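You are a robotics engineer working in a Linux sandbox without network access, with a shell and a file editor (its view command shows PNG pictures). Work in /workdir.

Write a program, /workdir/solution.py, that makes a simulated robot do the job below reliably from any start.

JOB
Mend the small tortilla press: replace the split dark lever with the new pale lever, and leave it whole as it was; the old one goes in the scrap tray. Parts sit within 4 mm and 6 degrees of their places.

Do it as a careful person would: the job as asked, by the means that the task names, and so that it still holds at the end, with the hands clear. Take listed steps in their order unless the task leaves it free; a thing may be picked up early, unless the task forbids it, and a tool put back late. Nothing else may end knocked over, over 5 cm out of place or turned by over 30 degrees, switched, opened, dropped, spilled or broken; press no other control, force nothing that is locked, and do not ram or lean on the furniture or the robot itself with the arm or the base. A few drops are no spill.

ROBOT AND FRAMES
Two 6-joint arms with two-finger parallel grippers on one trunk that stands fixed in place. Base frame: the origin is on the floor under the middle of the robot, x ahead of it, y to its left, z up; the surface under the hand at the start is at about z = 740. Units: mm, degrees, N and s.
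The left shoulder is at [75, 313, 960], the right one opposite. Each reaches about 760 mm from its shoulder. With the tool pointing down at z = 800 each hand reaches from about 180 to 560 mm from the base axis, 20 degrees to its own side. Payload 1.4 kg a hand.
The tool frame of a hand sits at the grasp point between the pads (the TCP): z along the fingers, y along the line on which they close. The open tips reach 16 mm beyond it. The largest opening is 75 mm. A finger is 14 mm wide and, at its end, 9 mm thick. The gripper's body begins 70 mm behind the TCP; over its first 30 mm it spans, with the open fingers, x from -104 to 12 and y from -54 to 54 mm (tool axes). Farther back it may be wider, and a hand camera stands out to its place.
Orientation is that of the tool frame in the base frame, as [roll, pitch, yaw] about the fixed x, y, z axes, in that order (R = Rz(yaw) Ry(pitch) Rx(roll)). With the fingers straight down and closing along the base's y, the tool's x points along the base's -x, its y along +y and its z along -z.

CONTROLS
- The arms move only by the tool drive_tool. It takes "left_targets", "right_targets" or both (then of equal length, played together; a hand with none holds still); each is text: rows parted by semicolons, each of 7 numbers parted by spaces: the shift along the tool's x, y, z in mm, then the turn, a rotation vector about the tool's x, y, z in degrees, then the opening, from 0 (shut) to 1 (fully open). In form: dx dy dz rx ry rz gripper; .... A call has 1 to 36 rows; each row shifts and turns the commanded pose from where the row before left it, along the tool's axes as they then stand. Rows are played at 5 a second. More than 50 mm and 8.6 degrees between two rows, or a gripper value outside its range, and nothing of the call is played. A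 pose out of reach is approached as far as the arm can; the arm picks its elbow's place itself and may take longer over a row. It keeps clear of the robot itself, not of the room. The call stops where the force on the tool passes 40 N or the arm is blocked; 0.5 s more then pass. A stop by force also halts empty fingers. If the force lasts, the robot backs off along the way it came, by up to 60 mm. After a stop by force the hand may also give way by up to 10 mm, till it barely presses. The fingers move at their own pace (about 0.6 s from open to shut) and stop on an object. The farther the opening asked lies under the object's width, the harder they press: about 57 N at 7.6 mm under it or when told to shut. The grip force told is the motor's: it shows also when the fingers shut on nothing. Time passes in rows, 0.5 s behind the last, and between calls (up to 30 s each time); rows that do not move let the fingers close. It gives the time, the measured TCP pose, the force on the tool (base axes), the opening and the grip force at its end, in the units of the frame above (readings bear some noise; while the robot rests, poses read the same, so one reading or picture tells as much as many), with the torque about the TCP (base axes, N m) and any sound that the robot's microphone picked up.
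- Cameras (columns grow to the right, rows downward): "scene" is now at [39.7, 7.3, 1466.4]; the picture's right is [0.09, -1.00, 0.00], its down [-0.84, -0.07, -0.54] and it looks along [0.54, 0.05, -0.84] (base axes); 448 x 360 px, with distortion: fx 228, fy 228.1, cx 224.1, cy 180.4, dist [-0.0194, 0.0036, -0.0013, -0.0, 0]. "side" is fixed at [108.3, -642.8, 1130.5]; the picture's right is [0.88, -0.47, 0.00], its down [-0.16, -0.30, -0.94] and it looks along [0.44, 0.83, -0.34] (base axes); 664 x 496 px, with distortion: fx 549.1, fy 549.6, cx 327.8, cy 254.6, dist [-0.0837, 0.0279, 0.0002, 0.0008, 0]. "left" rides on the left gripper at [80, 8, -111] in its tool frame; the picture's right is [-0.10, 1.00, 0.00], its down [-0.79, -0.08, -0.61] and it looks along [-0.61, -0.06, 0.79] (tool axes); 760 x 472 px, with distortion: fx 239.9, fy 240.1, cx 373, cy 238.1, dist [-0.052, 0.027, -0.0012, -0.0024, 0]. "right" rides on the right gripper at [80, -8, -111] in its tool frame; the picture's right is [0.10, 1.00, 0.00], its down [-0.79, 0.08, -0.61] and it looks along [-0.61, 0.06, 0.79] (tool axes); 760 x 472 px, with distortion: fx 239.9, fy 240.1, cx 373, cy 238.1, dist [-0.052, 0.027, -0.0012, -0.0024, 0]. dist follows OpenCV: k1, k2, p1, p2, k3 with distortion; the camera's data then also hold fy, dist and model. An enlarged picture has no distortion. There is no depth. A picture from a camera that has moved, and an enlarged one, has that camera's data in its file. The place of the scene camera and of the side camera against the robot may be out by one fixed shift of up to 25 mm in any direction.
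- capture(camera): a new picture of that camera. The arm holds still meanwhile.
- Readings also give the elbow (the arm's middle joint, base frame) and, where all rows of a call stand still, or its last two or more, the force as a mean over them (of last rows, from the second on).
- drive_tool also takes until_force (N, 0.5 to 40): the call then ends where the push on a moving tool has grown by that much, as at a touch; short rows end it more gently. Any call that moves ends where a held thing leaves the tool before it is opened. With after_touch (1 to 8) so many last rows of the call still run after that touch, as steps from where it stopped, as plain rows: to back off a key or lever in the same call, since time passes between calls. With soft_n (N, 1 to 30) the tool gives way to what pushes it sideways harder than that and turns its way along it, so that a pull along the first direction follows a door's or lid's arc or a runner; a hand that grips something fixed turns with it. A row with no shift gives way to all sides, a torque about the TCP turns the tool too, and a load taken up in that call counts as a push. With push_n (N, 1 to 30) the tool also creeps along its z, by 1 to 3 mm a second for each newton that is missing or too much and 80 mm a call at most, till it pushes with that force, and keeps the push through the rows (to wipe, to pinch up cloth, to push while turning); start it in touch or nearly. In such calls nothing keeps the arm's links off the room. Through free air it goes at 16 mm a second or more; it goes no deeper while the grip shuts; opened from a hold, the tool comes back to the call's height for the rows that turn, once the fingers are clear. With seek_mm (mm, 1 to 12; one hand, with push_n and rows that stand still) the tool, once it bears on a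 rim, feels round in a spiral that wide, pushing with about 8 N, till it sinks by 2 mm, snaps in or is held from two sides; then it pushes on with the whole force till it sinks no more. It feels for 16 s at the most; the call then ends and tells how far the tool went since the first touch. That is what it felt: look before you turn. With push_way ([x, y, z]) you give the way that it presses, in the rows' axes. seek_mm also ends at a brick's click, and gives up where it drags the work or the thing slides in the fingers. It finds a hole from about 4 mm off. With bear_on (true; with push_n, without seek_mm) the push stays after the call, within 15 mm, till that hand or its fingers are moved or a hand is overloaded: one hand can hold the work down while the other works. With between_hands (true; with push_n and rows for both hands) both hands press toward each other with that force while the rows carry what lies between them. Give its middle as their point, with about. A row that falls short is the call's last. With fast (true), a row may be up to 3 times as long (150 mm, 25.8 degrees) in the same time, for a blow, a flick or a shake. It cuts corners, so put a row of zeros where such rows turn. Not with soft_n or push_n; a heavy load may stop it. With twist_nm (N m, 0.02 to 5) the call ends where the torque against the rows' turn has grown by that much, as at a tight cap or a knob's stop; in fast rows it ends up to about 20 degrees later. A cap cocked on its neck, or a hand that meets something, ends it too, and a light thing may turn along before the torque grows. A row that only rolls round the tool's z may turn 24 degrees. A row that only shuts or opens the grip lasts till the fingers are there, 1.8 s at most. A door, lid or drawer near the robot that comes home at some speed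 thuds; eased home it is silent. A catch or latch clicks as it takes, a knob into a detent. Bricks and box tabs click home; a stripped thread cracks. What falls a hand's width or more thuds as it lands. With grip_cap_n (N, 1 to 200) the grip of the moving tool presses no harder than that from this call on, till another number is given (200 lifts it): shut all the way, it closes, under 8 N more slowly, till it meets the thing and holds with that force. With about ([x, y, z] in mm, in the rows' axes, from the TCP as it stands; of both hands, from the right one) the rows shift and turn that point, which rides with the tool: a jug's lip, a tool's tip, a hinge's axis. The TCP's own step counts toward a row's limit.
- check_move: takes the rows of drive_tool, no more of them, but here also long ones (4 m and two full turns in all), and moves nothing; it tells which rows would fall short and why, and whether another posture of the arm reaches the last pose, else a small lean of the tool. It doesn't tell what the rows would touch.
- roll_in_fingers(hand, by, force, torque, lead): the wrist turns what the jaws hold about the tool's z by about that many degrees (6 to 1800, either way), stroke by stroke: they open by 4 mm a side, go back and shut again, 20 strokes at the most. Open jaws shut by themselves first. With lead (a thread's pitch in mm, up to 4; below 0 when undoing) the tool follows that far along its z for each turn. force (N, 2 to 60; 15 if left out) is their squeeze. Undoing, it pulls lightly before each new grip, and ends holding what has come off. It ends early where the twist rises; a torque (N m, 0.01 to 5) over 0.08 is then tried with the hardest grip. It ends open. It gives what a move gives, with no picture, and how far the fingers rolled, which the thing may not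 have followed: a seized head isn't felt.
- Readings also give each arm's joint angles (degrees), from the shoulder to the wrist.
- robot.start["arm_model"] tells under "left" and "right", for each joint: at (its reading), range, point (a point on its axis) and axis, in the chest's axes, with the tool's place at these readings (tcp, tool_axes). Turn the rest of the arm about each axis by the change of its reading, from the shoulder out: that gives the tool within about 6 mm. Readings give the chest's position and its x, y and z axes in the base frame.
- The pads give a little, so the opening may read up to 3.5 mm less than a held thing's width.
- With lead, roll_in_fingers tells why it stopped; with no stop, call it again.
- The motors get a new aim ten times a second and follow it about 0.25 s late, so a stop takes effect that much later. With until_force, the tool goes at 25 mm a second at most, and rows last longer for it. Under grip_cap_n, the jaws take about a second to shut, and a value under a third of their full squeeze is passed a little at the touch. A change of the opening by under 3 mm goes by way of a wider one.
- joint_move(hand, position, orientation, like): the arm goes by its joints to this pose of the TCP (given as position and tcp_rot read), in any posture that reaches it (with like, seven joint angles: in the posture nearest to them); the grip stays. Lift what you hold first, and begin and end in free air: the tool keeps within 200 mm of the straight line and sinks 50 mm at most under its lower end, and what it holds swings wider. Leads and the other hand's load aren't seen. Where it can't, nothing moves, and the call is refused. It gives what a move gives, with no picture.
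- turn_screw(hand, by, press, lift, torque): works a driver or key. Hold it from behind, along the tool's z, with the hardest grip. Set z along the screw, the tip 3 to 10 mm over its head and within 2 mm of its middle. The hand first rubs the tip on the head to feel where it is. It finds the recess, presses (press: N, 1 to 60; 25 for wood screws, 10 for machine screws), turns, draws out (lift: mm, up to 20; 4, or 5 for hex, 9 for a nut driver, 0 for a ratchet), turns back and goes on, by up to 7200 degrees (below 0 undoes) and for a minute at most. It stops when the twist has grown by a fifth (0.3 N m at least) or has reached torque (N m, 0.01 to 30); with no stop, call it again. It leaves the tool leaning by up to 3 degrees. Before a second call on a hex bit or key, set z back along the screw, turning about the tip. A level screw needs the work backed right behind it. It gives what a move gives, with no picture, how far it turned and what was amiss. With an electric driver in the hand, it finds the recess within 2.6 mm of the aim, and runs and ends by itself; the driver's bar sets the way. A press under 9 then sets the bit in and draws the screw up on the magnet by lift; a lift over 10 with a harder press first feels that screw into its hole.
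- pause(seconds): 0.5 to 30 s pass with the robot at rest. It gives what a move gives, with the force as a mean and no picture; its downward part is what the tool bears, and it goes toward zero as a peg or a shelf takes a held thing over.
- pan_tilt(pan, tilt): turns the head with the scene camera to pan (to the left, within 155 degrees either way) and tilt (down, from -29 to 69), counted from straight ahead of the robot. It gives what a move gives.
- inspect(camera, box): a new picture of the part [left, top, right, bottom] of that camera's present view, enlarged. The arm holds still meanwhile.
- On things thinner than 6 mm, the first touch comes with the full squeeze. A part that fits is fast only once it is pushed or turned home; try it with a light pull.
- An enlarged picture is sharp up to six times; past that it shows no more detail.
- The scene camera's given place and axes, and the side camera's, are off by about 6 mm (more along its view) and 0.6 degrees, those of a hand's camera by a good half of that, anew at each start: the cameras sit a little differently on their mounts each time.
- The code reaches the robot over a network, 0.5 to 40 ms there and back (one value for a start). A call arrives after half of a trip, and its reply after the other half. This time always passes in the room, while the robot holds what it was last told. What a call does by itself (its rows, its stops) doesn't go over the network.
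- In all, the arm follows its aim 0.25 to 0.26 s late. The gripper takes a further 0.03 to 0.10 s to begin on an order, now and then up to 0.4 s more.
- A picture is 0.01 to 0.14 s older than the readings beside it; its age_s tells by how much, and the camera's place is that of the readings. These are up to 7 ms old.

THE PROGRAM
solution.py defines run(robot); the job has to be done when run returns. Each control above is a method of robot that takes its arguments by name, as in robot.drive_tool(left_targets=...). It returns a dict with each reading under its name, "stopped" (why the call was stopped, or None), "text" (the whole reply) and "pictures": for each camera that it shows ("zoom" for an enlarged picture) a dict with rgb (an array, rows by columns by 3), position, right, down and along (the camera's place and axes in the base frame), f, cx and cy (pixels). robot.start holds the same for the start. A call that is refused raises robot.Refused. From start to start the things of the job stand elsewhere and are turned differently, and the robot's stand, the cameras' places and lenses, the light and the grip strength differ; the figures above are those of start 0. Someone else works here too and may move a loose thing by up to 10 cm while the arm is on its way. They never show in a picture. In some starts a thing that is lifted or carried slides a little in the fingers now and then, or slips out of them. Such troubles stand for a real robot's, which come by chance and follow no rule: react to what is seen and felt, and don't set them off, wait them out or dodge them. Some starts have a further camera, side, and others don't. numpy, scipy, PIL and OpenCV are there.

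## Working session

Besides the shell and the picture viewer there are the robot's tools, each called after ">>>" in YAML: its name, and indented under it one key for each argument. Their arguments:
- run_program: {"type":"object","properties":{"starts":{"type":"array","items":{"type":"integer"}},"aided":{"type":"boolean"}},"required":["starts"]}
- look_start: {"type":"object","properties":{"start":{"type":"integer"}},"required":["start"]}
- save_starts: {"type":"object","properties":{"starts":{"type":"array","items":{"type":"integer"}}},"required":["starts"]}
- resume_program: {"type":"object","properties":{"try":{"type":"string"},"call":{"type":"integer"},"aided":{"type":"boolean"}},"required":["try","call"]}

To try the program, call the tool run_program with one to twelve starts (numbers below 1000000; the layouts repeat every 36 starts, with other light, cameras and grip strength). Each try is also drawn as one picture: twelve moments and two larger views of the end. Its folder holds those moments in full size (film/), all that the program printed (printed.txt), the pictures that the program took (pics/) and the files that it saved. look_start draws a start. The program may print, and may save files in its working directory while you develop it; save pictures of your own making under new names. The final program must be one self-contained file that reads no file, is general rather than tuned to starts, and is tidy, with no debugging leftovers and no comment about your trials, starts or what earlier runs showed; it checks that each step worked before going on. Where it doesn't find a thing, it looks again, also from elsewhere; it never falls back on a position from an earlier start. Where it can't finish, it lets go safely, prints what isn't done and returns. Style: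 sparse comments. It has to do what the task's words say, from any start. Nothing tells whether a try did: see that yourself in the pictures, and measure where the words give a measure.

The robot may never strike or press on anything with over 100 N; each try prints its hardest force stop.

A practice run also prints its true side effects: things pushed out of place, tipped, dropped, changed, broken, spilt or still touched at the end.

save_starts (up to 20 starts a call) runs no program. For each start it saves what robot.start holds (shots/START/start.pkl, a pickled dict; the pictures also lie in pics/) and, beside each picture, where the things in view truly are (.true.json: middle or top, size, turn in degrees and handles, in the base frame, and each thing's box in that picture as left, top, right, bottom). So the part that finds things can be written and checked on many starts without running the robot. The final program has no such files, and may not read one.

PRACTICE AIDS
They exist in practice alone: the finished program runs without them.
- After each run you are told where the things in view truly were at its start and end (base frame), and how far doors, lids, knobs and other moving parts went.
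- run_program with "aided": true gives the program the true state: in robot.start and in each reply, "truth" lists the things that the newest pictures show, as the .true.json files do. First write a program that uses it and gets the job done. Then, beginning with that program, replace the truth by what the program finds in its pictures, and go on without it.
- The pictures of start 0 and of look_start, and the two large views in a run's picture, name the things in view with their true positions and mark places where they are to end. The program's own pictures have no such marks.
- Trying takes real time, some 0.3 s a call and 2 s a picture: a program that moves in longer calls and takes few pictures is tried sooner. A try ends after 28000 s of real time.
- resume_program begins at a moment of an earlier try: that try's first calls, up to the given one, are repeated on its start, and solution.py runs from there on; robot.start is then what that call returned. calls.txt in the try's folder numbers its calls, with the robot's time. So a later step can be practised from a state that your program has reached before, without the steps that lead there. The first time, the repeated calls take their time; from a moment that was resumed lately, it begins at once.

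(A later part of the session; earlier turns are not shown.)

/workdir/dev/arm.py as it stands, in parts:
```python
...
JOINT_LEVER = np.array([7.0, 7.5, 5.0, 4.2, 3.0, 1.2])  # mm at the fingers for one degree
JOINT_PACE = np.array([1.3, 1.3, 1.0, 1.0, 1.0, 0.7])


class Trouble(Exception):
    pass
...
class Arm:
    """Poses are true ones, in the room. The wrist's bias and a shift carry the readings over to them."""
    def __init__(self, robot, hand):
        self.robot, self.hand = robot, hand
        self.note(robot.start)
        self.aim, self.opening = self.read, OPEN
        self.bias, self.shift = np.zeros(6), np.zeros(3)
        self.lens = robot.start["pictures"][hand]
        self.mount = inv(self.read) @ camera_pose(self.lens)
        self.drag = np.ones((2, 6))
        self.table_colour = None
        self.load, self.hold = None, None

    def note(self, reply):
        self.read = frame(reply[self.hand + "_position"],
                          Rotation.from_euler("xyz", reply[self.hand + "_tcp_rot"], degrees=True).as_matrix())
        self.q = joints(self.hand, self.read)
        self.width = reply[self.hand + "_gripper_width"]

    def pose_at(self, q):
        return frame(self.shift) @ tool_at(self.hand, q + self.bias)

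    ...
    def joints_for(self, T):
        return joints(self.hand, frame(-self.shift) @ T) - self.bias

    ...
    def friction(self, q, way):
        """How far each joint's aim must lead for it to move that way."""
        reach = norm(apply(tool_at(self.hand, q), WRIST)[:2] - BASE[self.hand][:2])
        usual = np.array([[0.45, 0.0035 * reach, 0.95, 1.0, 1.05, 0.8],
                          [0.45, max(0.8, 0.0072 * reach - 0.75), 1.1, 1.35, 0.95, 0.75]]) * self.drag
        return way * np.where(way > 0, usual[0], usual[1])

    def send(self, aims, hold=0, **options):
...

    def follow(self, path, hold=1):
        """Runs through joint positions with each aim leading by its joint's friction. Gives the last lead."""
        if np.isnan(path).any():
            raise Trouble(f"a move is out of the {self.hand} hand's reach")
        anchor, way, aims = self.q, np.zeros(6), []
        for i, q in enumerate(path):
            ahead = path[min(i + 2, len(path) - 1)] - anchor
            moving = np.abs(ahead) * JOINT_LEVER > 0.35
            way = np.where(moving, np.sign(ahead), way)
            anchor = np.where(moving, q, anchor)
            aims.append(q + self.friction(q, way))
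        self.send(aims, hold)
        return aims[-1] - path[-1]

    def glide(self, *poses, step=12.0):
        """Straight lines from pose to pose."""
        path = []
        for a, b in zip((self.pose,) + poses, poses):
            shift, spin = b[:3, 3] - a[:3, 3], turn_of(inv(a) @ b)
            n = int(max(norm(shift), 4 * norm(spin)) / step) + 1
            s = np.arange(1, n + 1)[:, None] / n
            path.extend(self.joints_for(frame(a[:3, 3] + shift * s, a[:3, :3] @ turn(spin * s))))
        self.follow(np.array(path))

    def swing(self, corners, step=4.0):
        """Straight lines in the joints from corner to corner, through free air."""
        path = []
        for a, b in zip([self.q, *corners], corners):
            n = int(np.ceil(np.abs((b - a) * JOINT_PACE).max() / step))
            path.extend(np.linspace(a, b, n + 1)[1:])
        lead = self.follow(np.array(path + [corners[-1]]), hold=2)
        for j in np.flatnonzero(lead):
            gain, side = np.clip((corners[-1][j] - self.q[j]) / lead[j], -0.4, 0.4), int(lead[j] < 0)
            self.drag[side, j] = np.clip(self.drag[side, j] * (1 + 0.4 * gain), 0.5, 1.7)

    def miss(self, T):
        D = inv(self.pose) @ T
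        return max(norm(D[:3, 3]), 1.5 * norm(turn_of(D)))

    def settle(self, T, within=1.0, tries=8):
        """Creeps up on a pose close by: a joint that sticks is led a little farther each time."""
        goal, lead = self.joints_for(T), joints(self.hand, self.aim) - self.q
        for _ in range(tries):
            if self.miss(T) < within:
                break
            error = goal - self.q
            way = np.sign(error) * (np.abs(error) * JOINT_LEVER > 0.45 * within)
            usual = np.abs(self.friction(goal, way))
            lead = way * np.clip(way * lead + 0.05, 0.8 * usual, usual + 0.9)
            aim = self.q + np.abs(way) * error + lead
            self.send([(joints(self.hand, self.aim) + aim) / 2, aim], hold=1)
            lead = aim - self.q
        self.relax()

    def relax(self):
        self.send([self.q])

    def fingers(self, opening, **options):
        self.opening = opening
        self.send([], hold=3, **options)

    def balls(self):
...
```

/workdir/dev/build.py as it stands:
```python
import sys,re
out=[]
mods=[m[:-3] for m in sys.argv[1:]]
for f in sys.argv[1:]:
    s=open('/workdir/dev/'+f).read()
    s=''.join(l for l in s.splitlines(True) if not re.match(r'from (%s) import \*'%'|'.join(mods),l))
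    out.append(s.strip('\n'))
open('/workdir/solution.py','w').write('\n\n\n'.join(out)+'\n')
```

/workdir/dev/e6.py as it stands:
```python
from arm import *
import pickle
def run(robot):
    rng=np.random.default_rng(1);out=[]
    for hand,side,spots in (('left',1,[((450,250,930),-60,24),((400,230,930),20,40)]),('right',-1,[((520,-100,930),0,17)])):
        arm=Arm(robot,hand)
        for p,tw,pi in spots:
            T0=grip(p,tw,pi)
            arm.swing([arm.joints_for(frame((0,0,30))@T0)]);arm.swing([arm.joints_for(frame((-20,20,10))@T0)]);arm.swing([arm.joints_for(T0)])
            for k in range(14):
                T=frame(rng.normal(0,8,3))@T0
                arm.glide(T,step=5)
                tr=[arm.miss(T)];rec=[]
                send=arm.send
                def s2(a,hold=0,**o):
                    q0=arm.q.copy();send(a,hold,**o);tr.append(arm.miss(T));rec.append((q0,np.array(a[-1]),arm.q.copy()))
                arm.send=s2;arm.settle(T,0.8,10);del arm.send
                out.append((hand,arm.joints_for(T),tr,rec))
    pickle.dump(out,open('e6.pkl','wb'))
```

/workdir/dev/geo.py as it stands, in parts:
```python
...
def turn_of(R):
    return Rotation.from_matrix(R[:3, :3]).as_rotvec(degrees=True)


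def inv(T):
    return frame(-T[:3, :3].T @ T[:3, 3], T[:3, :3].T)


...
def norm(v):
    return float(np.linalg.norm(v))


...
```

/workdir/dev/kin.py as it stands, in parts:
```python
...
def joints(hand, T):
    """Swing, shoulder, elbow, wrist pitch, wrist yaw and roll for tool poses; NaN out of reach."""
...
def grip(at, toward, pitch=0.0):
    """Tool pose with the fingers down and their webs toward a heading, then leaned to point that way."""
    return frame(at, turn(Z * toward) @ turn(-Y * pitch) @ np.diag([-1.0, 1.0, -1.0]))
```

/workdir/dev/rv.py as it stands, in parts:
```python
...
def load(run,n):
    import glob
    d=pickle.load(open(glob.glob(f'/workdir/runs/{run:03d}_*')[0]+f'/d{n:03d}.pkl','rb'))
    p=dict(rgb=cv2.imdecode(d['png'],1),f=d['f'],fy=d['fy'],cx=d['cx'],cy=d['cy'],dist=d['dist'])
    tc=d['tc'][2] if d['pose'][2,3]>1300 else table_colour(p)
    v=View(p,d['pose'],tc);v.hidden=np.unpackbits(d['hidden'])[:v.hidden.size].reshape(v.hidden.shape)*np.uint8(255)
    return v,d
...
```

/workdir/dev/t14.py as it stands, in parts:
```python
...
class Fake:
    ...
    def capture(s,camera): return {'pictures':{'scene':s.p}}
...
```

```bash
cd /workdir/dev; cat > t22.py <<'E'
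import pickle,sys,glob,numpy as np
np.set_printoptions(precision=2,suppress=True,linewidth=200,formatter={'float':lambda v:'%5.2f'%v})
A=[]
for f in sorted(glob.glob(f'/workdir/runs/{sys.argv[1]}_*/e6.pkl')):
    o=pickle.load(open(f,'rb'));A+=o
    for i in range(0,len(o),14): print(' | '.join('%.1f>%.1f(%d)'%(x[2][0],x[2][-1],len(x[2])-2) for x in o[i:i+14]))
for x in A[int(sys.argv[2]):int(sys.argv[2])+2]:
    print()
    for (q0,a,q1),m in zip(x[3],x[2][1:]): print('err',x[1]-q0,'lead',a-q0,'moved',q1-q0,'%.1f'%m)
E
python3 t22.py 017 3
```

```text
1.4>2.6(10) | 0.9>0.4(6) | 1.6>0.8(2) | 1.8>0.6(3) | 1.3>1.0(7) | 1.5>0.6(1) | 1.8>1.1(3) | 0.8>0.7(1) | 2.1>1.1(1) | 1.1>0.6(5) | 0.8>0.5(7) | 1.1>0.7(10) | 1.0>0.4(2) | 1.3>0.9(4)
1.9>0.7(5) | 0.9>0.6(5) | 0.7>0.9(0) | 0.7>0.9(0) | 1.2>0.9(3) | 0.5>1.0(0) | 0.9>0.7(3) | 2.0>0.3(10) | 1.4>0.4(3) | 1.9>0.4(3) | 2.6>0.5(8) | 2.5>0.8(5) | 0.8>0.9(5) | 1.0>1.8(2)
2.5>1.9(10) | 3.6>6.2(10) | 1.4>1.8(2) | 2.3>6.6(10) | 3.0>1.5(10) | 2.1>0.6(10) | 3.2>5.4(10) | 3.3>1.3(10) | 1.1>3.2(10) | 3.0>3.8(10) | 3.4>3.3(10) | 1.1>2.9(10) | 3.5>6.8(10) | 0.5>2.1(0)
1.4>0.7(2) | 0.8>0.9(0) | 2.1>0.7(4) | 0.9>0.8(1) | 0.8>1.3(2) | 1.3>0.5(4) | 1.7>0.6(8) | 1.3>0.8(2) | 1.4>2.2(10) | 1.1>0.6(2) | 0.5>0.4(0) | 2.1>0.3(4) | 1.1>0.6(8) | 0.8>0.6(7)
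1.2>1.1(1) | 1.0>1.1(5) | 2.6>0.9(3) | 0.7>1.0(0) | 1.6>0.6(1) | 0.5>0.8(0) | 0.8>0.7(0) | 3.0>0.7(6) | 1.6>0.6(8) | 2.7>0.7(5) | 2.0>0.8(1) | 1.6>1.5(4) | 1.7>0.5(2) | 1.5>1.0(10)
0.8>1.4(0) | 5.3>2.8(10) | 2.6>1.6(7) | 2.8>0.9(10) | 5.0>0.6(10) | 2.2>5.3(10) | 4.5>1.5(6) | 3.7>0.8(6) | 2.3>11.8(10) | 2.9>0.4(10) | 3.7>2.1(2) | 1.9>1.5(10) | 1.8>1.8(10) | 1.9>5.6(10)

err [ 0.07 -0.18  0.25  0.19 -0.30  0.24] lead [ 0.39 -1.68  0.90  1.42 -0.96  0.00] moved [ 0.30 -0.25  0.38  0.19 -0.10  0.11] 2.2
err [-0.23  0.07 -0.13 -0.01 -0.20  0.13] lead [-0.55  1.16 -1.11  0.00 -1.12  0.00] moved [-0.30  0.20 -0.12 -0.03 -0.04 -0.07] 1.0
err [ 0.06 -0.13 -0.01  0.02 -0.16  0.20] lead [ 0.39 -1.63  0.00  0.00 -1.29  0.00] moved [ 0.27 -0.23  0.12 -0.03 -0.40  0.01] 0.8
err [-0.20  0.10 -0.13  0.05  0.23  0.19] lead [ 0.00  0.00  0.00  0.00  0.00  0.00] moved [-0.07  0.06 -0.02  0.01  0.10 -0.05] 0.6

err [ 0.05  0.01  0.24 -0.43 -0.37 -0.10] lead [ 0.38  0.00  1.34 -2.02 -1.03  0.00] moved [ 0.29  0.03  0.79 -0.78 -0.28  0.01] 3.5
err [-0.24 -0.01 -0.55  0.34 -0.09 -0.11] lead [-0.56  0.00 -1.53  1.14  0.00  0.00] moved [-0.29  0.12 -0.32  0.15  0.03  0.08] 2.0
err [ 0.06 -0.14 -0.23  0.19 -0.13 -0.19] lead [ 0.38 -1.59 -1.49  1.23 -0.79  0.00] moved [ 0.23 -0.13 -0.48  0.12 -0.04 -0.04] 2.6
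err [-0.18 -0.01  0.24  0.07 -0.09 -0.15] lead [-0.50  0.00  0.90  0.00  0.00  0.00] moved [-0.24  0.05  0.67 -0.04  0.02  0.01] 2.9
err [ 0.06 -0.06 -0.43  0.11 -0.11 -0.16] lead [ 0.38 -1.51 -1.40  0.91  0.00  0.00] moved [ 0.30 -0.07 -0.30  0.02 -0.01 -0.02] 2.1
err [-0.24  0.01 -0.13  0.09 -0.11 -0.14] lead [-0.56  0.00 -1.28  1.03  0.00  0.00] moved [-0.28  0.01  0.08 -0.08 -0.00  0.02] 1.0
err [ 0.04  0.00 -0.21  0.17 -0.10 -0.16] lead [ 0.00  0.00 -1.62  1.33  0.00  0.00] moved [ 0.08  0.02 -0.21  0.07 -0.04  0.04] 0.8
err [-0.04 -0.01 -0.00  0.10 -0.06 -0.19] lead [ 0.00  0.00  0.00  0.00  0.00  0.00] moved [-0.01  0.07 -0.09  0.08  0.08  0.02] 1.0
```

```bash
cd /workdir/dev; python3 t22.py 017 29 | tail -n +7 | head -12;  python3 t22.py 017 78 | tail -n +7 | head -12
```

```text
err [-0.16  0.42 -0.03  0.07  0.21 -0.29] lead [-0.42  1.91  0.00  0.00  1.07  0.00] moved [-0.38 -0.34  1.22 -0.59  0.33 -0.23] 1.9
err [ 0.22  0.76 -1.25  0.66 -0.12 -0.06] lead [ 0.56  3.06 -2.53  1.58 -0.96  0.00] moved [ 0.31  0.94 -0.35  0.21 -0.31  0.10] 5.7
err [-0.09 -0.18 -0.90  0.45  0.19 -0.16] lead [-0.34 -2.30 -3.10  1.87  1.06  0.00] moved [-0.28 -0.05 -1.31  0.49  0.24  0.01] 2.0
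err [ 0.19 -0.13  0.41 -0.04 -0.05 -0.17] lead [ 0.54 -2.43  1.27  0.00  0.00  0.00] moved [ 0.29 -0.97  1.09 -0.17 -0.13 -0.02] 4.2
err [-0.09  0.85 -0.68  0.13  0.08 -0.15] lead [-0.35  2.33 -1.72  1.06  0.00  0.00] moved [-0.29  1.13 -1.01  0.32 -0.00 -0.03] 2.1
err [ 0.20 -0.28  0.32 -0.18  0.08 -0.11] lead [ 0.54 -2.41  1.18 -1.13  0.00  0.00] moved [ 0.30 -0.34  0.72 -0.16 -0.01  0.03] 2.1
err [-0.10  0.05 -0.40 -0.02  0.09 -0.14] lead [-0.36  1.54 -1.44  0.00  0.00  0.00] moved [-0.29 -0.13  0.57 -0.44 -0.00  0.01] 3.6
err [ 0.19  0.18 -0.97  0.41  0.09 -0.15] lead [ 0.53  1.90 -3.03  1.34  0.00  0.00] moved [ 0.28  0.07 -0.29  0.12 -0.03 -0.03] 2.4
err [-0.09  0.11 -0.68  0.29  0.13 -0.12] lead [-0.35  1.99 -2.88  1.56  1.00  0.00] moved [-0.27  0.00 -1.43 -0.08  0.18 -0.06] 6.3
err [ 0.17  0.11  0.75  0.37 -0.05 -0.06] lead [ 0.51  2.14  1.61  2.07  0.00  0.00] moved [ 0.32  0.29  1.52  0.76 -0.12  0.04] 6.9
err [-0.14 -0.19 -0.77 -0.38  0.06 -0.10] lead [ 0.00  0.00  0.00  0.00  0.00  0.00] moved [-0.14  0.01 -0.12  0.03 -0.05  0.05] 6.2

err [-0.16 -0.57  1.05 -0.17  0.05  0.27] lead [-0.45 -2.69  1.77 -1.23  0.00  0.00] moved [-0.34  0.35 -0.91  0.68 -0.05 -0.02] 2.7
err [ 0.18 -0.92  1.96 -0.86  0.09  0.28] lead [ 0.59 -4.01  3.76 -2.82  0.00  0.00] moved [ 0.30 -0.79  1.34 -0.45  0.04  0.01] 1.8
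err [-0.12 -0.13  0.62 -0.40  0.06  0.27] lead [-0.42 -3.39  2.42 -2.62  0.00  0.00] moved [-0.32 -0.90  1.22 -1.30  0.01 -0.04] 5.3
err [ 0.19  0.78 -0.60  0.90  0.04  0.31] lead [ 0.61  2.14 -1.70  1.82  0.00  1.05] moved [ 0.32  1.93 -3.23  1.75 -0.04  0.08] 3.9
err [-0.13 -1.16  2.63 -0.86  0.09  0.24] lead [-0.42 -3.28  4.21 -1.91  0.00  0.00] moved [-0.32 -0.86  3.27 -0.58  0.05 -0.01] 6.9
err [ 0.20 -0.29 -0.64 -0.28  0.04  0.25] lead [ 0.61 -2.76 -1.74 -1.66  0.00  0.00] moved [ 0.34 -1.26 -0.63 -1.12 -0.05  0.07] 9.7
err [-0.14  0.97 -0.01  0.84  0.09  0.18] lead [-0.44  2.33  0.00  1.77  0.00  0.00] moved [-0.33  0.76 -0.12  0.51  0.11 -0.08] 3.6
err [ 0.19  0.21  0.12  0.33 -0.01  0.26] lead [ 0.61  1.83  0.84  1.64  0.00  0.00] moved [ 0.34  1.19 -0.42  1.32 -0.06 -0.02] 7.2
err [-0.14 -0.98  0.54 -0.99  0.04  0.28] lead [-0.44 -3.10  1.85 -2.04  0.00  0.00] moved [-0.31 -0.49  0.52 -0.43 -0.08  0.04] 5.5
err [ 0.17 -0.48  0.02 -0.56  0.12  0.24] lead [ 0.58 -3.14  0.00 -2.23  0.98  0.00] moved [ 0.29 -1.62  0.38 -1.67  0.22  0.03] 9.7
err [-0.12  1.14 -0.36  1.11 -0.10  0.20] lead [ 0.00  0.00  0.00  0.00  0.00  0.00] moved [-0.05  0.27 -0.85  0.21 -0.16 -0.00] 11.8
```

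```bash
cd /workdir/dev; python3 - <<'E'
import pickle,numpy as np
np.set_printoptions(precision=1,suppress=True,linewidth=200)
o=pickle.load(open('/workdir/runs/017_start2/e6.pkl','rb'))
for i in (0,14): print(o[i][1])
print([round(x[1][2]) for x in o[28:]])
E
tail -5 /workdir/runs/017_start2/calls.txt | cut -c1-400; cat kin1.py | head -30
```

```text
[ -3.   20.4  90.9  55.1 -20.   54.6]
[-20.8  -2.3 123.7  26.2  24.8 -33.4]
[33, 37, 33, 45, 45, 36, 34, 44, 28, 36, 42, 37, 42, 29]
300 353.6 s drive_tool
301 354.7 s drive_tool
302 356.1 s drive_tool
303 357.2 s drive_tool
304 357.9 s drive_tool
from geo import *


# ---------------------------------------------------------------- arm geometry

BASE = {"left": np.array([60.0, 300.0, 960.0]), "right": np.array([60.0, -300.0, 960.0])}
WRIST = np.array([-44.0, 0.0, -166.3])
UPPER, FORE, FORE_BEND, LINK5, SHOULDER_OUT = 264.0, 252.24, 13.76, 74.0, 20.0
LOW = np.array([-145.0, -88.0, 24.0, -88.0, -88.0, -118.0])
HIGH = np.array([145.0, 118.0, 175.0, 88.0, 88.0, 118.0])


def joints(hand, T):
    """Swing, shoulder, elbow, wrist pitch, wrist yaw and roll for a tool pose; None out of reach."""
    w = apply(T, WRIST) - BASE[hand]
    swing = heading(w)
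    R = turn(-Z * swing) @ T[:3, :3]
    yaw = np.degrees(np.arcsin(np.clip(R[1, 2], -1, 1)))
    dip = np.arctan2(-R[2, 2], R[0, 2])
    out, up = np.hypot(w[0], w[1]) - SHOULDER_OUT - LINK5 * np.cos(dip), w[2] + LINK5 * np.sin(dip)
    cos_bend = (out * out + up * up - UPPER ** 2 - FORE ** 2) / (2 * UPPER * FORE)
    if abs(cos_bend) > 1:
        return None
    bend = np.arccos(cos_bend)
    shoulder = np.degrees(np.arctan2(out, up) - np.arctan2(FORE * np.sin(bend), UPPER + FORE * cos_bend))
    elbow, dip = np.degrees(bend) + FORE_BEND, np.degrees(dip)
    rest = (turn(Y * dip) @ turn(Z * yaw) @ turn(Y * 90)).T @ R
    return np.array([swing, shoulder, elbow, wrap(dip + 90 - shoulder - elbow), yaw, heading(rest[:, 0])])
```

```bash
cd /workdir/dev; cat > e7.py <<'E'
from arm import *
import pickle
def run(robot):
    out=[];hand='left';arm=Arm(robot,hand)
    T0=grip((430,230,930),-60,20);q0=arm.joints_for(T0)
    arm.swing([q0]);arm.relax()
    for j,amp,n in ((0,1.0,6),(4,2.0,6),(5,2.0,5),(3,2.2,4),(1,2.2,4)):
        q0=arm.q.copy();rec=[]
        for a in np.r_[amp,np.linspace(amp*0.3,-amp,n),np.linspace(-amp*0.3,amp,n)]:
            arm.send([q0+a*np.eye(6)[j]],hold=1)
            r=robot.capture(camera=hand)
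            rec.append((a,arm.q.copy(),cv2.cvtColor(r['pictures'][hand]['rgb'],cv2.COLOR_RGB2GRAY)))
        p0=cv2.goodFeaturesToTrack(rec[0][2],150,0.02,8,mask=np.uint8(np.arange(472)[:,None]+np.zeros(760)<190)*255)
        flow=[]
        for a,q,g in rec:
            p1,ok,_=cv2.calcOpticalFlowPyrLK(rec[0][2],g,p0,None,winSize=(21,21),maxLevel=2)
            flow.append((p1-p0)[:,0])
        out.append((j,[r[0] for r in rec],[r[1]-q0 for r in rec],np.array(flow)))
        arm.relax()
    pickle.dump(out,open('e7.pkl','wb'))
E
python3 build.py geo.py kin.py shapes.py vision.py arm.py e7.py
cat > t23.py <<'E'
import pickle,sys,glob,numpy as np
np.set_printoptions(precision=2,suppress=True,linewidth=200,formatter={'float':lambda v:'%5.2f'%v})
for f in sorted(glob.glob(f'/workdir/runs/{sys.argv[1]}_*/e7.pkl')):
    for j,a,q,flow in pickle.load(open(f,'rb')):
        q=np.array(q);k=np.argmin(a);d=flow[k];n=(d*d).sum(1);g=n>0.25*np.median(n)
        s=np.median((flow[:,g]*d[g]).sum(2)/n[g],1)
        print('j',j,'px %.2f'%np.sqrt(np.median(n)));print(' aim',np.array(a));print(' q  ',q[:,j]-q[0,j]);print(' pic',s*(q[k,j]-q[0,j]))
E
```

```text
(no output)
```

>>> run_program:
  starts: [1,2]

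```text
start 1: the program ran to its end; ended at 64 s after 117 calls; force stops 0; side effects: none; picture: runs/018_start1/film.png
truly, at the start (base frame, mm): small tortilla press middle [545.0, 127.0, 798.0], turned -54.0 degrees; new pale lever middle [547.0, -87.0, 754.0], turned -2.0 degrees; red-knobbed pivot pin middle [467.0, 218.0, 838.0], turned -54.0 degrees; split dark lever middle [554.0, 114.0, 838.0], turned -54.0 degrees; mend tray top [512.0, -200.0, 744.0], turned -90.0 degrees; scrap tray middle [512.0, -200.0, 757.0], turned -90.0 degrees; small tortilla press lid middle [538.0, 132.0, 797.0], turned to -0.0 degrees (shut 0.0, open 105.0)
truly, at the end (base frame, mm): small tortilla press middle [545.0, 127.0, 798.0], turned -54.0 degrees; new pale lever middle [547.0, -87.0, 754.0], turned -2.0 degrees; red-knobbed pivot pin middle [467.0, 218.0, 838.0], turned -54.0 degrees; split dark lever middle [554.0, 114.0, 838.0], turned -54.0 degrees; mend tray top [512.0, -200.0, 744.0], turned -90.0 degrees; small tortilla press lid middle [538.0, 132.0, 797.0], turned to -0.0 degrees (shut 0.0, open 105.0); scrap tray middle [512.0, -200.0, 757.0], turned -90.0 degrees
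truly, parts that move: small tortilla press lid turns from 0 (shut) to 105 (open) degrees: -0 at the start, -0 to -0 on the way, -0 at the end

start 2: the program ran to its end; ended at 63 s after 117 calls; force stops 0; side effects: none; picture: runs/018_start2/film.png
truly, at the start (base frame, mm): small tortilla press middle [336.0, 95.0, 798.0], turned -125.0 degrees; new pale lever middle [329.0, -152.0, 754.0], turned -4.0 degrees; red-knobbed pivot pin middle [398.0, 198.0, 838.0], turned -125.0 degrees; split dark lever middle [327.0, 83.0, 838.0], turned -125.0 degrees; mend tray top [362.0, -250.0, 744.0], turned -90.0 degrees; small tortilla press lid middle [339.0, 103.0, 797.0], turned to -0.0 degrees (shut 0.0, open 105.0); scrap tray middle [362.0, -250.0, 757.0], turned -90.0 degrees; leaflet middle [655.0, 66.0, 873.0], turned -88.0 degrees
truly, at the end (base frame, mm): small tortilla press middle [336.0, 95.0, 798.0], turned -125.0 degrees; new pale lever middle [329.0, -152.0, 754.0], turned -4.0 degrees; red-knobbed pivot pin middle [398.0, 198.0, 838.0], turned -125.0 degrees; split dark lever middle [327.0, 83.0, 838.0], turned -125.0 degrees; mend tray top [362.0, -250.0, 744.0], turned -90.0 degrees; small tortilla press lid middle [339.0, 103.0, 797.0], turned to -0.0 degrees (shut 0.0, open 105.0); leaflet middle [655.0, 66.0, 873.0], turned -88.0 degrees; scrap tray middle [362.0, -250.0, 757.0], turned -90.0 degrees
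truly, parts that move: small tortilla press lid turns from 0 (shut) to 105 (open) degrees: -0 at the start, -0 to -0 on the way, -0 at the end
```

```bash
cd /workdir/dev; python3 t23.py 018
```

```text
j 0 px 5.70
 aim [ 1.00  0.30  0.04 -0.22 -0.48 -0.74 -1.00 -0.30 -0.04  0.22  0.48  0.74  1.00]
 q   [ 0.00 -0.28 -0.35 -0.40 -0.71 -0.82 -1.08 -0.88 -0.76 -0.73 -0.57 -0.40 -0.16]
 pic [-0.00  0.01  0.02 -0.02 -0.49 -0.65 -1.08 -1.09 -1.07 -1.06 -0.85 -0.52 -0.18]
j 4 px 11.57
 aim [ 2.00  0.60  0.08 -0.44 -0.96 -1.48 -2.00 -0.60 -0.08  0.44  0.96  1.48  2.00]
 q   [ 0.00 -0.14 -0.23 -0.63 -0.77 -1.26 -2.13 -2.08 -1.92 -1.78 -1.06 -0.34 -0.22]
 pic [-0.00  0.09  0.03 -0.42 -0.59 -1.17 -2.13 -2.14 -2.10 -1.91 -1.14 -0.37 -0.19]
j 5 px 5.27
 aim [ 2.00  0.60 -0.05 -0.70 -1.35 -2.00 -0.60  0.05  0.70  1.35  2.00]
 q   [ 0.00 -0.10 -0.76 -1.43 -1.86 -2.79 -2.71 -2.30 -1.38 -1.01 -0.07]
 pic [-0.00  0.06 -0.64 -1.41 -1.77 -2.79 -2.71 -2.32 -1.40 -0.90 -0.01]
j 3 px 8.97
 aim [ 2.20  0.66 -0.29 -1.25 -2.20 -0.66  0.29  1.25  2.20]
 q   [ 0.00 -0.07 -0.09 -0.64 -1.22 -1.21 -1.25 -1.10 -0.13]
 pic [-0.00  0.02 -0.02 -0.58 -1.22 -1.15 -1.24 -1.07 -0.09]
j 1 px 6.86
 aim [ 2.20  0.66 -0.29 -1.25 -2.20 -0.66  0.29  1.25  2.20]
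 q   [ 0.00 -0.06 -0.14 -0.42 -1.22 -1.11 -1.12 -0.80  0.00]
 pic [-0.00 -0.00  0.02 -0.30 -1.22 -1.22 -1.23 -0.91  0.03]
j 0 px 7.33
 aim [ 1.00  0.30  0.04 -0.22 -0.48 -0.74 -1.00 -0.30 -0.04  0.22  0.48  0.74  1.00]
 q   [ 0.00 -0.23 -0.34 -0.37 -0.78 -1.01 -1.27 -1.06 -0.92 -0.86 -0.65 -0.26 -0.01]
 pic [-0.00  0.01 -0.00 -0.04 -0.60 -0.98 -1.27 -1.31 -1.24 -1.23 -0.91 -0.35 -0.03]
j 4 px 11.61
 aim [ 2.00  0.60  0.08 -0.44 -0.96 -1.48 -2.00 -0.60 -0.08  0.44  0.96  1.48  2.00]
 q   [ 0.00 -0.15 -0.21 -0.72 -0.81 -1.50 -2.14 -2.00 -2.01 -1.94 -1.35 -0.72 -0.07]
 pic [-0.00  0.03  0.04 -0.56 -0.59 -1.45 -2.14 -2.08 -2.08 -2.07 -1.46 -0.81 -0.13]
j 5 px 5.29
 aim [ 2.00  0.60 -0.05 -0.70 -1.35 -2.00 -0.60  0.05  0.70  1.35  2.00]
 q   [ 0.00 -0.09 -0.50 -0.85 -1.84 -2.32 -2.17 -1.75 -0.88 -0.51  0.46]
 pic [-0.00  0.00 -0.40 -0.76 -1.80 -2.32 -2.32 -1.92 -0.86 -0.50  0.48]
j 3 px 10.59
 aim [ 2.20  0.66 -0.29 -1.25 -2.20 -0.66  0.29  1.25  2.20]
 q   [ 0.00  0.28  0.26 -0.55 -1.45 -1.45 -1.35 -0.61  0.14]
 pic [-0.00  0.27  0.26 -0.49 -1.45 -1.53 -1.51 -0.69  0.08]
j 1 px 7.20
 aim [ 2.20  0.66 -0.29 -1.25 -2.20 -0.66  0.29  1.25  2.20]
 q   [ 0.00 -0.07 -0.14 -0.27 -1.15 -1.14 -1.06 -0.75  0.12]
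 pic [-0.00 -0.00 -0.01 -0.15 -1.15 -1.21 -1.23 -0.84  0.05]
```

```bash
cd /workdir/dev; python3 - <<'E'
s=open('arm.py').read()
s=s.replace('''JOINT_PACE = np.array([1.3, 1.3, 1.0, 1.0, 1.0, 0.7])
''','''JOINT_PACE = np.array([1.3, 1.3, 1.0, 1.0, 1.0, 0.7])
JOINT_PLAY = np.array([0.18, 0.06, 0.06, 0.03, 0.11, 0.07])
JOINT_SETS = np.unpackbits(np.arange(1, 64, dtype=np.uint8)[:, None], axis=1)[:, 2:]
''')
s=s.replace('''        self.robot, self.hand = robot, hand
        self.note(robot.start)
''','''        self.robot, self.hand, self.q = robot, hand, np.zeros(6)
        self.note(robot.start)
''')
s=s.replace('''        self.q = joints(self.hand, self.read)
''','''        motors = joints(self.hand, self.read)
        self.q = np.clip(self.q, motors - JOINT_PLAY, motors + JOINT_PLAY)
''')
s=s.replace('''[[0.45, 0.0035 * reach, 0.95, 1.0, 1.05, 0.8],
                          [0.45, max(0.8, 0.0072 * reach - 0.75), 1.1, 1.35, 0.95, 0.75]]''','''[[0.55, 0.0035 * reach, 0.95, 1.15, 1.05, 0.8],
                          [0.55, max(0.8, 0.0072 * reach - 0.7), 1.3, 1.35, 1.05, 0.8]]''')
a=s.index('    def follow(self');b=s.index('    def glide(self')
s=s[:a]+'''    def lead(self, aims, way, turned, hold=1):
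        """Plays joint aims, and learns the friction of the joints that moved on from where they last turned."""
        self.q = turned
        self.send(aims, hold)
        lag, usual = aims[-1] - self.q, self.friction(self.q, way)
        for j in np.flatnonzero(way * (self.q - turned) > 0.12):
            gain, side = np.clip(lag[j] / usual[j], 0.55, 1.45) ** 0.4, int(way[j] < 0)
            self.drag[side, j] = np.clip(self.drag[side, j] * gain, 0.4, 1.9)

    def follow(self, path, hold=1):
        """Runs through joint positions with each aim leading by its joint's friction."""
        if np.isnan(path).any():
            raise Trouble(f"a move is out of the {self.hand} hand's reach")
        anchor, turned, way, aims = self.q, self.q, np.zeros(6), []
        for i, q in enumerate(path):
            ahead = path[min(i + 2, len(path) - 1)] - anchor
            moving = np.abs(ahead) * JOINT_LEVER > 0.35
            turned = np.where(moving & (ahead * way < 0), anchor, turned)
            way = np.where(moving, np.sign(ahead), way)
            anchor = np.where(moving, q, anchor)
            aims.append(q + self.friction(q, way))
        self.lead(aims, way, turned, hold)

'''+s[b:]
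a=s.index('        lead = self.follow(np.array(path + [corners');b=s.index('    def relax(self')
s=s[:a]+'''        self.follow(np.array(path + [corners[-1]]), hold=2)

    def offset(self, T, q):
        D = inv(T) @ self.pose_at(q)
        return np.r_[D[:3, 3], 1.2 * turn_of(D)]

    def miss(self, T):
        return norm(self.offset(T, self.q))

    def correction(self, T):
        """The joint steps that best make up the way to T, sparing joints whose jerk would outweigh their help."""
        off = self.offset(T, self.q)
        J = np.column_stack([self.offset(T, q) - off for q in self.q + 0.1 * np.eye(6)]) / 0.1 * JOINT_SETS[:, None]
        steps = -np.linalg.solve(J.swapaxes(1, 2) @ J + 0.4 * np.eye(6), (off @ J)[..., None])
        left = ((J @ steps)[..., 0] + off) ** 2 + 0.12 ** 2 * (J ** 2).sum(2)
        return steps[left.sum(1).argmin(), :, 0]

    def settle(self, T, within=1.0, tries=8):
        """Creeps up on a pose close by: a joint that sticks is led a little farther each time."""
        for _ in range(tries):
            if self.miss(T) < within:
                break
            step, last = self.correction(T), joints(self.hand, self.aim)
            way = np.sign(step)
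            usual = np.abs(self.friction(self.q, way))
            aim = self.q + step + way * np.clip(way * (last - self.q) + 0.05, 0.85 * usual, usual + 0.9)
            aim = np.where(way, aim, joints(self.hand, self.read))
            self.lead([(last + aim) / 2, aim], way, self.q)
        self.relax()

'''+s[b:]
s=s.replace("        self.send([self.q])","        self.send([joints(self.hand, self.read)])")
open('arm.py','w').write(s)
E
python3 build.py geo.py kin.py shapes.py vision.py arm.py e6.py
```

```text
(no output)
```

>>> run_program:
  starts: [1,2]

```text
start 1: the program ran to its end; ended at 360 s after 302 calls; force stops 0; side effects: none; picture: runs/019_start1/film.png
truly, at the start (base frame, mm): small tortilla press middle [545.0, 127.0, 798.0], turned -54.0 degrees; new pale lever middle [547.0, -87.0, 754.0], turned -2.0 degrees; red-knobbed pivot pin middle [467.0, 218.0, 838.0], turned -54.0 degrees; split dark lever middle [554.0, 114.0, 838.0], turned -54.0 degrees; mend tray top [512.0, -200.0, 744.0], turned -90.0 degrees; scrap tray middle [512.0, -200.0, 757.0], turned -90.0 degrees; small tortilla press lid middle [538.0, 132.0, 797.0], turned to -0.0 degrees (shut 0.0, open 105.0)
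truly, at the end (base frame, mm): small tortilla press middle [545.0, 127.0, 798.0], turned -54.0 degrees; new pale lever middle [547.0, -87.0, 754.0], turned -2.0 degrees; red-knobbed pivot pin middle [467.0, 218.0, 838.0], turned -54.0 degrees; split dark lever middle [554.0, 114.0, 838.0], turned -54.0 degrees; mend tray top [512.0, -200.0, 744.0], turned -90.0 degrees; small tortilla press lid middle [538.0, 132.0, 797.0], turned to -0.0 degrees (shut 0.0, open 105.0); scrap tray middle [512.0, -200.0, 757.0], turned -90.0 degrees; leaflet middle [848.0, 61.0, 873.0], turned -83.0 degrees
truly, parts that move: small tortilla press lid turns from 0 (shut) to 105 (open) degrees: -0 at the start, -0 to -0 on the way, -0 at the end

start 2: the program ran to its end; ended at 278 s after 233 calls; force stops 0; side effects: none; picture: runs/019_start2/film.png
truly, at the start (base frame, mm): small tortilla press middle [336.0, 95.0, 798.0], turned -125.0 degrees; new pale lever middle [329.0, -152.0, 754.0], turned -4.0 degrees; red-knobbed pivot pin middle [398.0, 198.0, 838.0], turned -125.0 degrees; split dark lever middle [327.0, 83.0, 838.0], turned -125.0 degrees; mend tray top [362.0, -250.0, 744.0], turned -90.0 degrees; small tortilla press lid middle [339.0, 103.0, 797.0], turned to -0.0 degrees (shut 0.0, open 105.0); scrap tray middle [362.0, -250.0, 757.0], turned -90.0 degrees; leaflet middle [655.0, 66.0, 873.0], turned -88.0 degrees
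truly, at the end (base frame, mm): small tortilla press middle [336.0, 95.0, 798.0], turned -125.0 degrees; new pale lever middle [329.0, -152.0, 754.0], turned -4.0 degrees; red-knobbed pivot pin middle [398.0, 198.0, 838.0], turned -125.0 degrees; split dark lever middle [327.0, 83.0, 838.0], turned -125.0 degrees; mend tray top [362.0, -250.0, 744.0], turned -90.0 degrees; small tortilla press lid middle [339.0, 103.0, 797.0], turned to -0.0 degrees (shut 0.0, open 105.0); leaflet middle [655.0, 66.0, 873.0], turned -88.0 degrees; scrap tray middle [362.0, -250.0, 757.0], turned -90.0 degrees
truly, parts that move: small tortilla press lid turns from 0 (shut) to 105 (open) degrees: -0 at the start, -0 to -0 on the way, -0 at the end
```

```bash
cd /workdir/dev; python3 t22.py 019 30
```

```text
2.3>0.6(3) | 0.5>0.4(0) | 1.8>0.5(2) | 1.2>0.5(2) | 0.5>0.5(0) | 2.1>0.9(3) | 0.8>0.8(2) | 1.4>0.9(10) | 1.7>0.7(2) | 1.1>1.1(10) | 1.9>0.7(1) | 3.7>0.9(5) | 2.8>0.7(3) | 2.7>0.5(4)
2.7>1.3(9) | 1.3>0.7(1) | 0.7>0.7(0) | 1.0>0.7(2) | 0.3>0.3(0) | 1.0>0.8(10) | 0.6>0.6(0) | 2.1>0.5(3) | 2.9>0.9(4) | 2.0>0.5(6) | 2.2>0.7(9) | 0.6>0.6(0) | 1.7>0.8(5) | 2.2>0.7(4)
1.9>0.6(10) | 7.1>2.9(10) | 6.3>4.6(10) | 1.3>1.0(1) | 1.9>1.8(10) | 3.8>0.6(4) | 4.5>0.6(10) | 4.4>0.4(2) | 4.9>7.5(10) | 3.2>2.7(10) | 1.6>0.8(2) | 1.7>3.3(10) | 2.4>4.8(10) | 2.3>1.9(10)
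1.8>0.8(3) | 1.1>0.8(2) | 1.0>0.7(3) | 2.1>0.8(4) | 1.0>0.7(1) | 1.4>0.8(2) | 0.6>0.5(0) | 0.7>0.9(0) | 1.7>0.6(4) | 0.7>0.7(0) | 1.0>0.9(3) | 1.1>0.5(1) | 1.0>1.1(10) | 1.4>0.6(2)
0.6>0.4(0) | 0.9>0.7(1) | 0.8>0.9(1) | 0.5>0.5(0) | 0.3>0.3(0) | 1.0>0.6(1) | 0.8>0.8(0) | 1.5>0.6(1) | 1.2>0.3(1) | 1.2>0.6(1) | 1.0>0.5(1) | 0.5>0.5(0) | 0.6>0.7(0) | 0.8>0.9(0)
2.0>1.4(2) | 4.7>4.3(10) | 3.3>8.0(10) | 4.4>1.2(10) | 4.6>0.7(8) | 5.6>1.4(10) | 3.6>1.7(10) | 3.0>0.8(4) | 2.2>15.0(10) | 3.9>0.7(3) | 2.2>1.0(4) | 4.2>0.5(6) | 1.8>0.6(1) | 3.3>5.3(10)

err [-0.24 -0.13 -0.83 -0.06  0.04 -0.29] lead [-0.18  0.06 -2.54  0.03 -1.71 -0.91] moved [ 0.00  0.20 -3.19  0.27 -0.31 -0.17] 10.2
err [-0.24 -0.33  2.36 -0.33  0.35 -0.12] lead [-0.17  0.06  2.44  0.03 -1.76 -0.07] moved [ 0.00  0.00  2.18 -0.04 -0.58  0.00] 2.6
err [-0.24 -0.33  0.18 -0.29  0.93 -0.12] lead [-0.13 -0.03 -0.90 -0.03  1.22  0.04] moved [ 0.00  0.00 -1.00  0.03  0.08  0.00] 3.6
err [-0.24 -0.33  1.18 -0.33  0.85 -0.12] lead [-0.13 -0.01  1.09  0.03  1.36  0.02] moved [ 0.00  0.00  0.19  0.00  0.21  0.00] 2.5
err [-0.24 -0.33  1.00 -0.33  0.63 -0.12] lead [-0.15 -0.05  1.35  0.00  0.11  0.03] moved [ 0.00 -0.04  0.88  0.00  0.00  0.00] 2.6
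err [-0.24 -0.30  0.12 -0.33  0.63 -0.12] lead [-0.17 -0.06 -0.86  0.00 -0.05  0.01] moved [ 0.00  0.17 -1.32  0.27  0.00  0.00] 3.1
err [-0.24 -0.47  1.43 -0.59  0.63 -0.12] lead [-0.16  0.06  1.03  0.03 -0.11  0.01] moved [ 0.00  0.00 -0.35  0.21  0.00  0.00] 4.5
err [-0.24 -0.47  1.78 -0.80  0.63 -0.12] lead [-0.17 -0.03  2.27 -1.43 -0.09 -0.03] moved [-0.01 -0.30  0.66 -0.30  0.00  0.00] 3.9
err [-0.23 -0.17  1.11 -0.50  0.63 -0.12] lead [-0.18 -0.06  2.36 -1.43 -0.05 -0.03] moved [-0.01  0.20  0.76  0.20  0.00  0.00] 2.9
err [-0.23 -0.37  0.36 -0.70  0.63 -0.12] lead [-0.18  0.06 -0.80 -1.90 -0.11  0.03] moved [-0.03  0.00 -0.55 -0.86  0.00  0.00] 3.7
err [-0.20 -0.37  0.91  0.17  0.63 -0.12] lead [-0.18  0.01 -0.06 -0.03 -0.09 -0.01] moved [-0.00 -0.06  0.00 -0.16  0.00  0.00] 4.6

err [ 0.12 -0.32  0.63 -0.45  0.09  0.00] lead [ 0.18 -0.06  0.06 -0.03  1.66  0.07] moved [ 0.00  0.00  0.13 -0.15  0.39  0.00] 0.7
err [ 0.12 -0.32  0.50 -0.30 -0.31  0.00] lead [ 0.04  0.00  0.06 -0.03  0.11 -0.05] moved [ 0.00 -0.03  0.18 -0.13  0.00  0.00] 1.0
```

```bash
cd /workdir/dev; cat > e8.py <<'E'
from arm import *
np.set_printoptions(precision=2,suppress=True,linewidth=200,formatter={'float':lambda v:'%6.2f'%v})
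def run(robot):
    arm=Arm(robot,'right');L=[]
    for mode in (0,1):
        if mode:
            T=grip((400,-200,930),0,17)
            r=robot.joint_move(hand='right',position=list(T[:3,3]),orientation=list(Rotation.from_matrix(T[:3,:3]).as_euler('xyz',degrees=True)))
            arm.note(r);arm.aim=T;L.append('jm '+str(joints('right',T)-joints('right',arm.read)))
        q0=arm.joints_for(grip((520,-100,930),0,17));q0[2]=44
        arm.swing([q0])
        for e in (38,32,28,24,20,24,28,32,38,44):
            q=q0.copy();q[2]=e;q[3]+=44-e;arm.send([(q+joints('right',arm.aim))/2,q],hold=2)
            r=robot.pause(seconds=0.5)
            L.append(f"{e} {q-joints('right',arm.read)} {np.array(r['right_joint angles'])} {joints('right',arm.read)}")
    open('e8.txt','w').write('\n'.join(L))
E
python3 build.py geo.py kin.py shapes.py vision.py arm.py e8.py
```

```text
(no output)
```

>>> run_program:
  starts: [2]

```text
start 2: the program ran to its end; ended at 57 s after 43 calls; force stops 0; side effects: none; picture: runs/020_start2/film.png
truly, at the start (base frame, mm): small tortilla press middle [336.0, 95.0, 798.0], turned -125.0 degrees; new pale lever middle [329.0, -152.0, 754.0], turned -4.0 degrees; red-knobbed pivot pin middle [398.0, 198.0, 838.0], turned -125.0 degrees; split dark lever middle [327.0, 83.0, 838.0], turned -125.0 degrees; mend tray top [362.0, -250.0, 744.0], turned -90.0 degrees; small tortilla press lid middle [339.0, 103.0, 797.0], turned to -0.0 degrees (shut 0.0, open 105.0); scrap tray middle [362.0, -250.0, 757.0], turned -90.0 degrees; leaflet middle [655.0, 66.0, 873.0], turned -88.0 degrees
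truly, at the end (base frame, mm): small tortilla press middle [336.0, 95.0, 798.0], turned -125.0 degrees; new pale lever middle [329.0, -152.0, 754.0], turned -4.0 degrees; red-knobbed pivot pin middle [398.0, 198.0, 838.0], turned -125.0 degrees; split dark lever middle [327.0, 83.0, 838.0], turned -125.0 degrees; mend tray top [362.0, -250.0, 744.0], turned -90.0 degrees; small tortilla press lid middle [339.0, 103.0, 797.0], turned to -0.0 degrees (shut 0.0, open 105.0); leaflet middle [655.0, 66.0, 873.0], turned -88.0 degrees; scrap tray middle [362.0, -250.0, 757.0], turned -90.0 degrees
truly, parts that move: small tortilla press lid turns from 0 (shut) to 105 (open) degrees: -0 at the start, -0 to -0 on the way, -0 at the end
```

```bash
cat /workdir/runs/020_start2/e8.txt
```

```text
38 [ -0.03   0.44  -1.67   1.45   0.04  -0.06] [ 23.80  51.90   0.00  39.50  77.10  96.80  23.00] [ 23.83  51.81  39.67  76.95  -6.81  22.93]
32 [ -0.02   0.54  -2.75   1.90   0.03  -0.11] [ 23.80  51.70   0.00  34.70  82.50  96.80  22.90] [ 23.82  51.72  34.75  82.51  -6.80  22.98]
28 [  0.02   0.68  -1.61   1.74  -0.03  -0.06] [ 23.80  51.60   0.00  29.60  86.70  96.80  22.90] [ 23.78  51.57  29.61  86.66  -6.74  22.93]
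24 [  0.02   0.97  -1.59   5.65   0.05  -0.08] [ 23.70  51.40   0.00  25.30  86.90  96.80  22.90] [ 23.78  51.28  25.59  86.75  -6.82  22.95]
20 [  0.05   0.98   0.01   9.03  -0.07  -0.10] [ 23.70  51.30   0.00  19.90  87.40  96.80  23.00] [ 23.75  51.28  19.99  87.37  -6.71  22.97]
24 [  0.01   0.52   0.40   4.56   0.02  -0.03] [ 23.80  51.50   0.00  24.00  87.60  96.80  22.90] [ 23.79  51.74  23.60  87.84  -6.80  22.90]
28 [  0.01   0.66  -1.49   0.62   0.06  -0.07] [ 23.80  51.80   0.00  29.10  88.00  96.80  22.90] [ 23.79  51.60  29.49  87.79  -6.83  22.94]
32 [  0.03   0.48  -0.53  -0.48   0.03  -0.08] [ 23.80  51.90   0.00  32.50  84.90  96.80  22.90] [ 23.78  51.77  32.53  84.88  -6.81  22.95]
38 [  0.01   0.13  -0.11  -0.86  -0.01  -0.02] [ 23.80  52.10   0.00  38.10  79.20  96.80  22.90] [ 23.79  52.12  38.11  79.26  -6.77  22.89]
44 [ -0.02   0.06   1.03  -1.63   0.04  -0.13] [ 23.80  52.20   0.00  43.00  74.00  96.80  23.00] [ 23.82  52.19  42.97  74.04  -6.82  23.00]
jm [ -0.43  -1.83   1.54  -3.05   0.94  -1.16]
38 [  0.01  -0.14  -2.05   1.51   0.14   0.08] [ 23.80  52.40   0.00  40.00  76.90  96.90  22.80] [ 23.79  52.40  40.05  76.89  -6.92  22.79]
32 [  0.04  -0.11  -1.28   1.25   0.16   0.07] [ 23.80  52.20   0.00  33.50  83.00  96.90  22.80] [ 23.76  52.37  33.28  83.16  -6.94  22.80]
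28 [  0.05   0.36  -2.60   2.42   0.19   0.10] [ 23.80  52.10   0.00  30.10  86.30  96.90  22.80] [ 23.75  51.90  30.60  85.99  -6.96  22.77]
24 [  0.09   0.40  -0.85   5.65   0.17   0.10] [ 23.70  51.90   0.00  24.90  86.80  96.90  22.80] [ 23.71  51.85  24.85  86.76  -6.94  22.77]
20 [  0.03  -0.39   2.01   7.95   0.21   0.00] [ 23.80  51.60   0.00  20.00  87.40  96.90  22.80] [ 23.77  52.64  17.99  88.46  -6.99  22.87]
24 [  0.07   0.27  -0.43   4.70   0.19   0.09] [ 23.70  51.90   0.00  24.60  87.70  96.90  22.80] [ 23.73  51.99  24.43  87.71  -6.97  22.78]
28 [  0.08   0.07  -1.57   0.51   0.11   0.13] [ 23.70  52.10   0.00  29.80  87.80  96.90  22.80] [ 23.72  52.18  29.57  87.90  -6.88  22.74]
32 [  0.10  -0.08   0.21  -0.81   0.14   0.07] [ 23.70  52.20   0.00  32.10  85.10  96.90  22.80] [ 23.70  52.33  31.79  85.22  -6.92  22.80]
38 [  0.06  -0.18   0.93  -1.21   0.14   0.05] [ 23.70  52.30   0.00  37.30  79.50  96.90  22.80] [ 23.74  52.44  37.07  79.61  -6.91  22.82]
44 [ -0.04  -0.02  -0.02  -0.87   0.17   0.02] [ 23.80  52.50   0.00  43.70  73.40  96.90  22.80] [ 23.84  52.27  44.02  73.27  -6.94  22.85]
```

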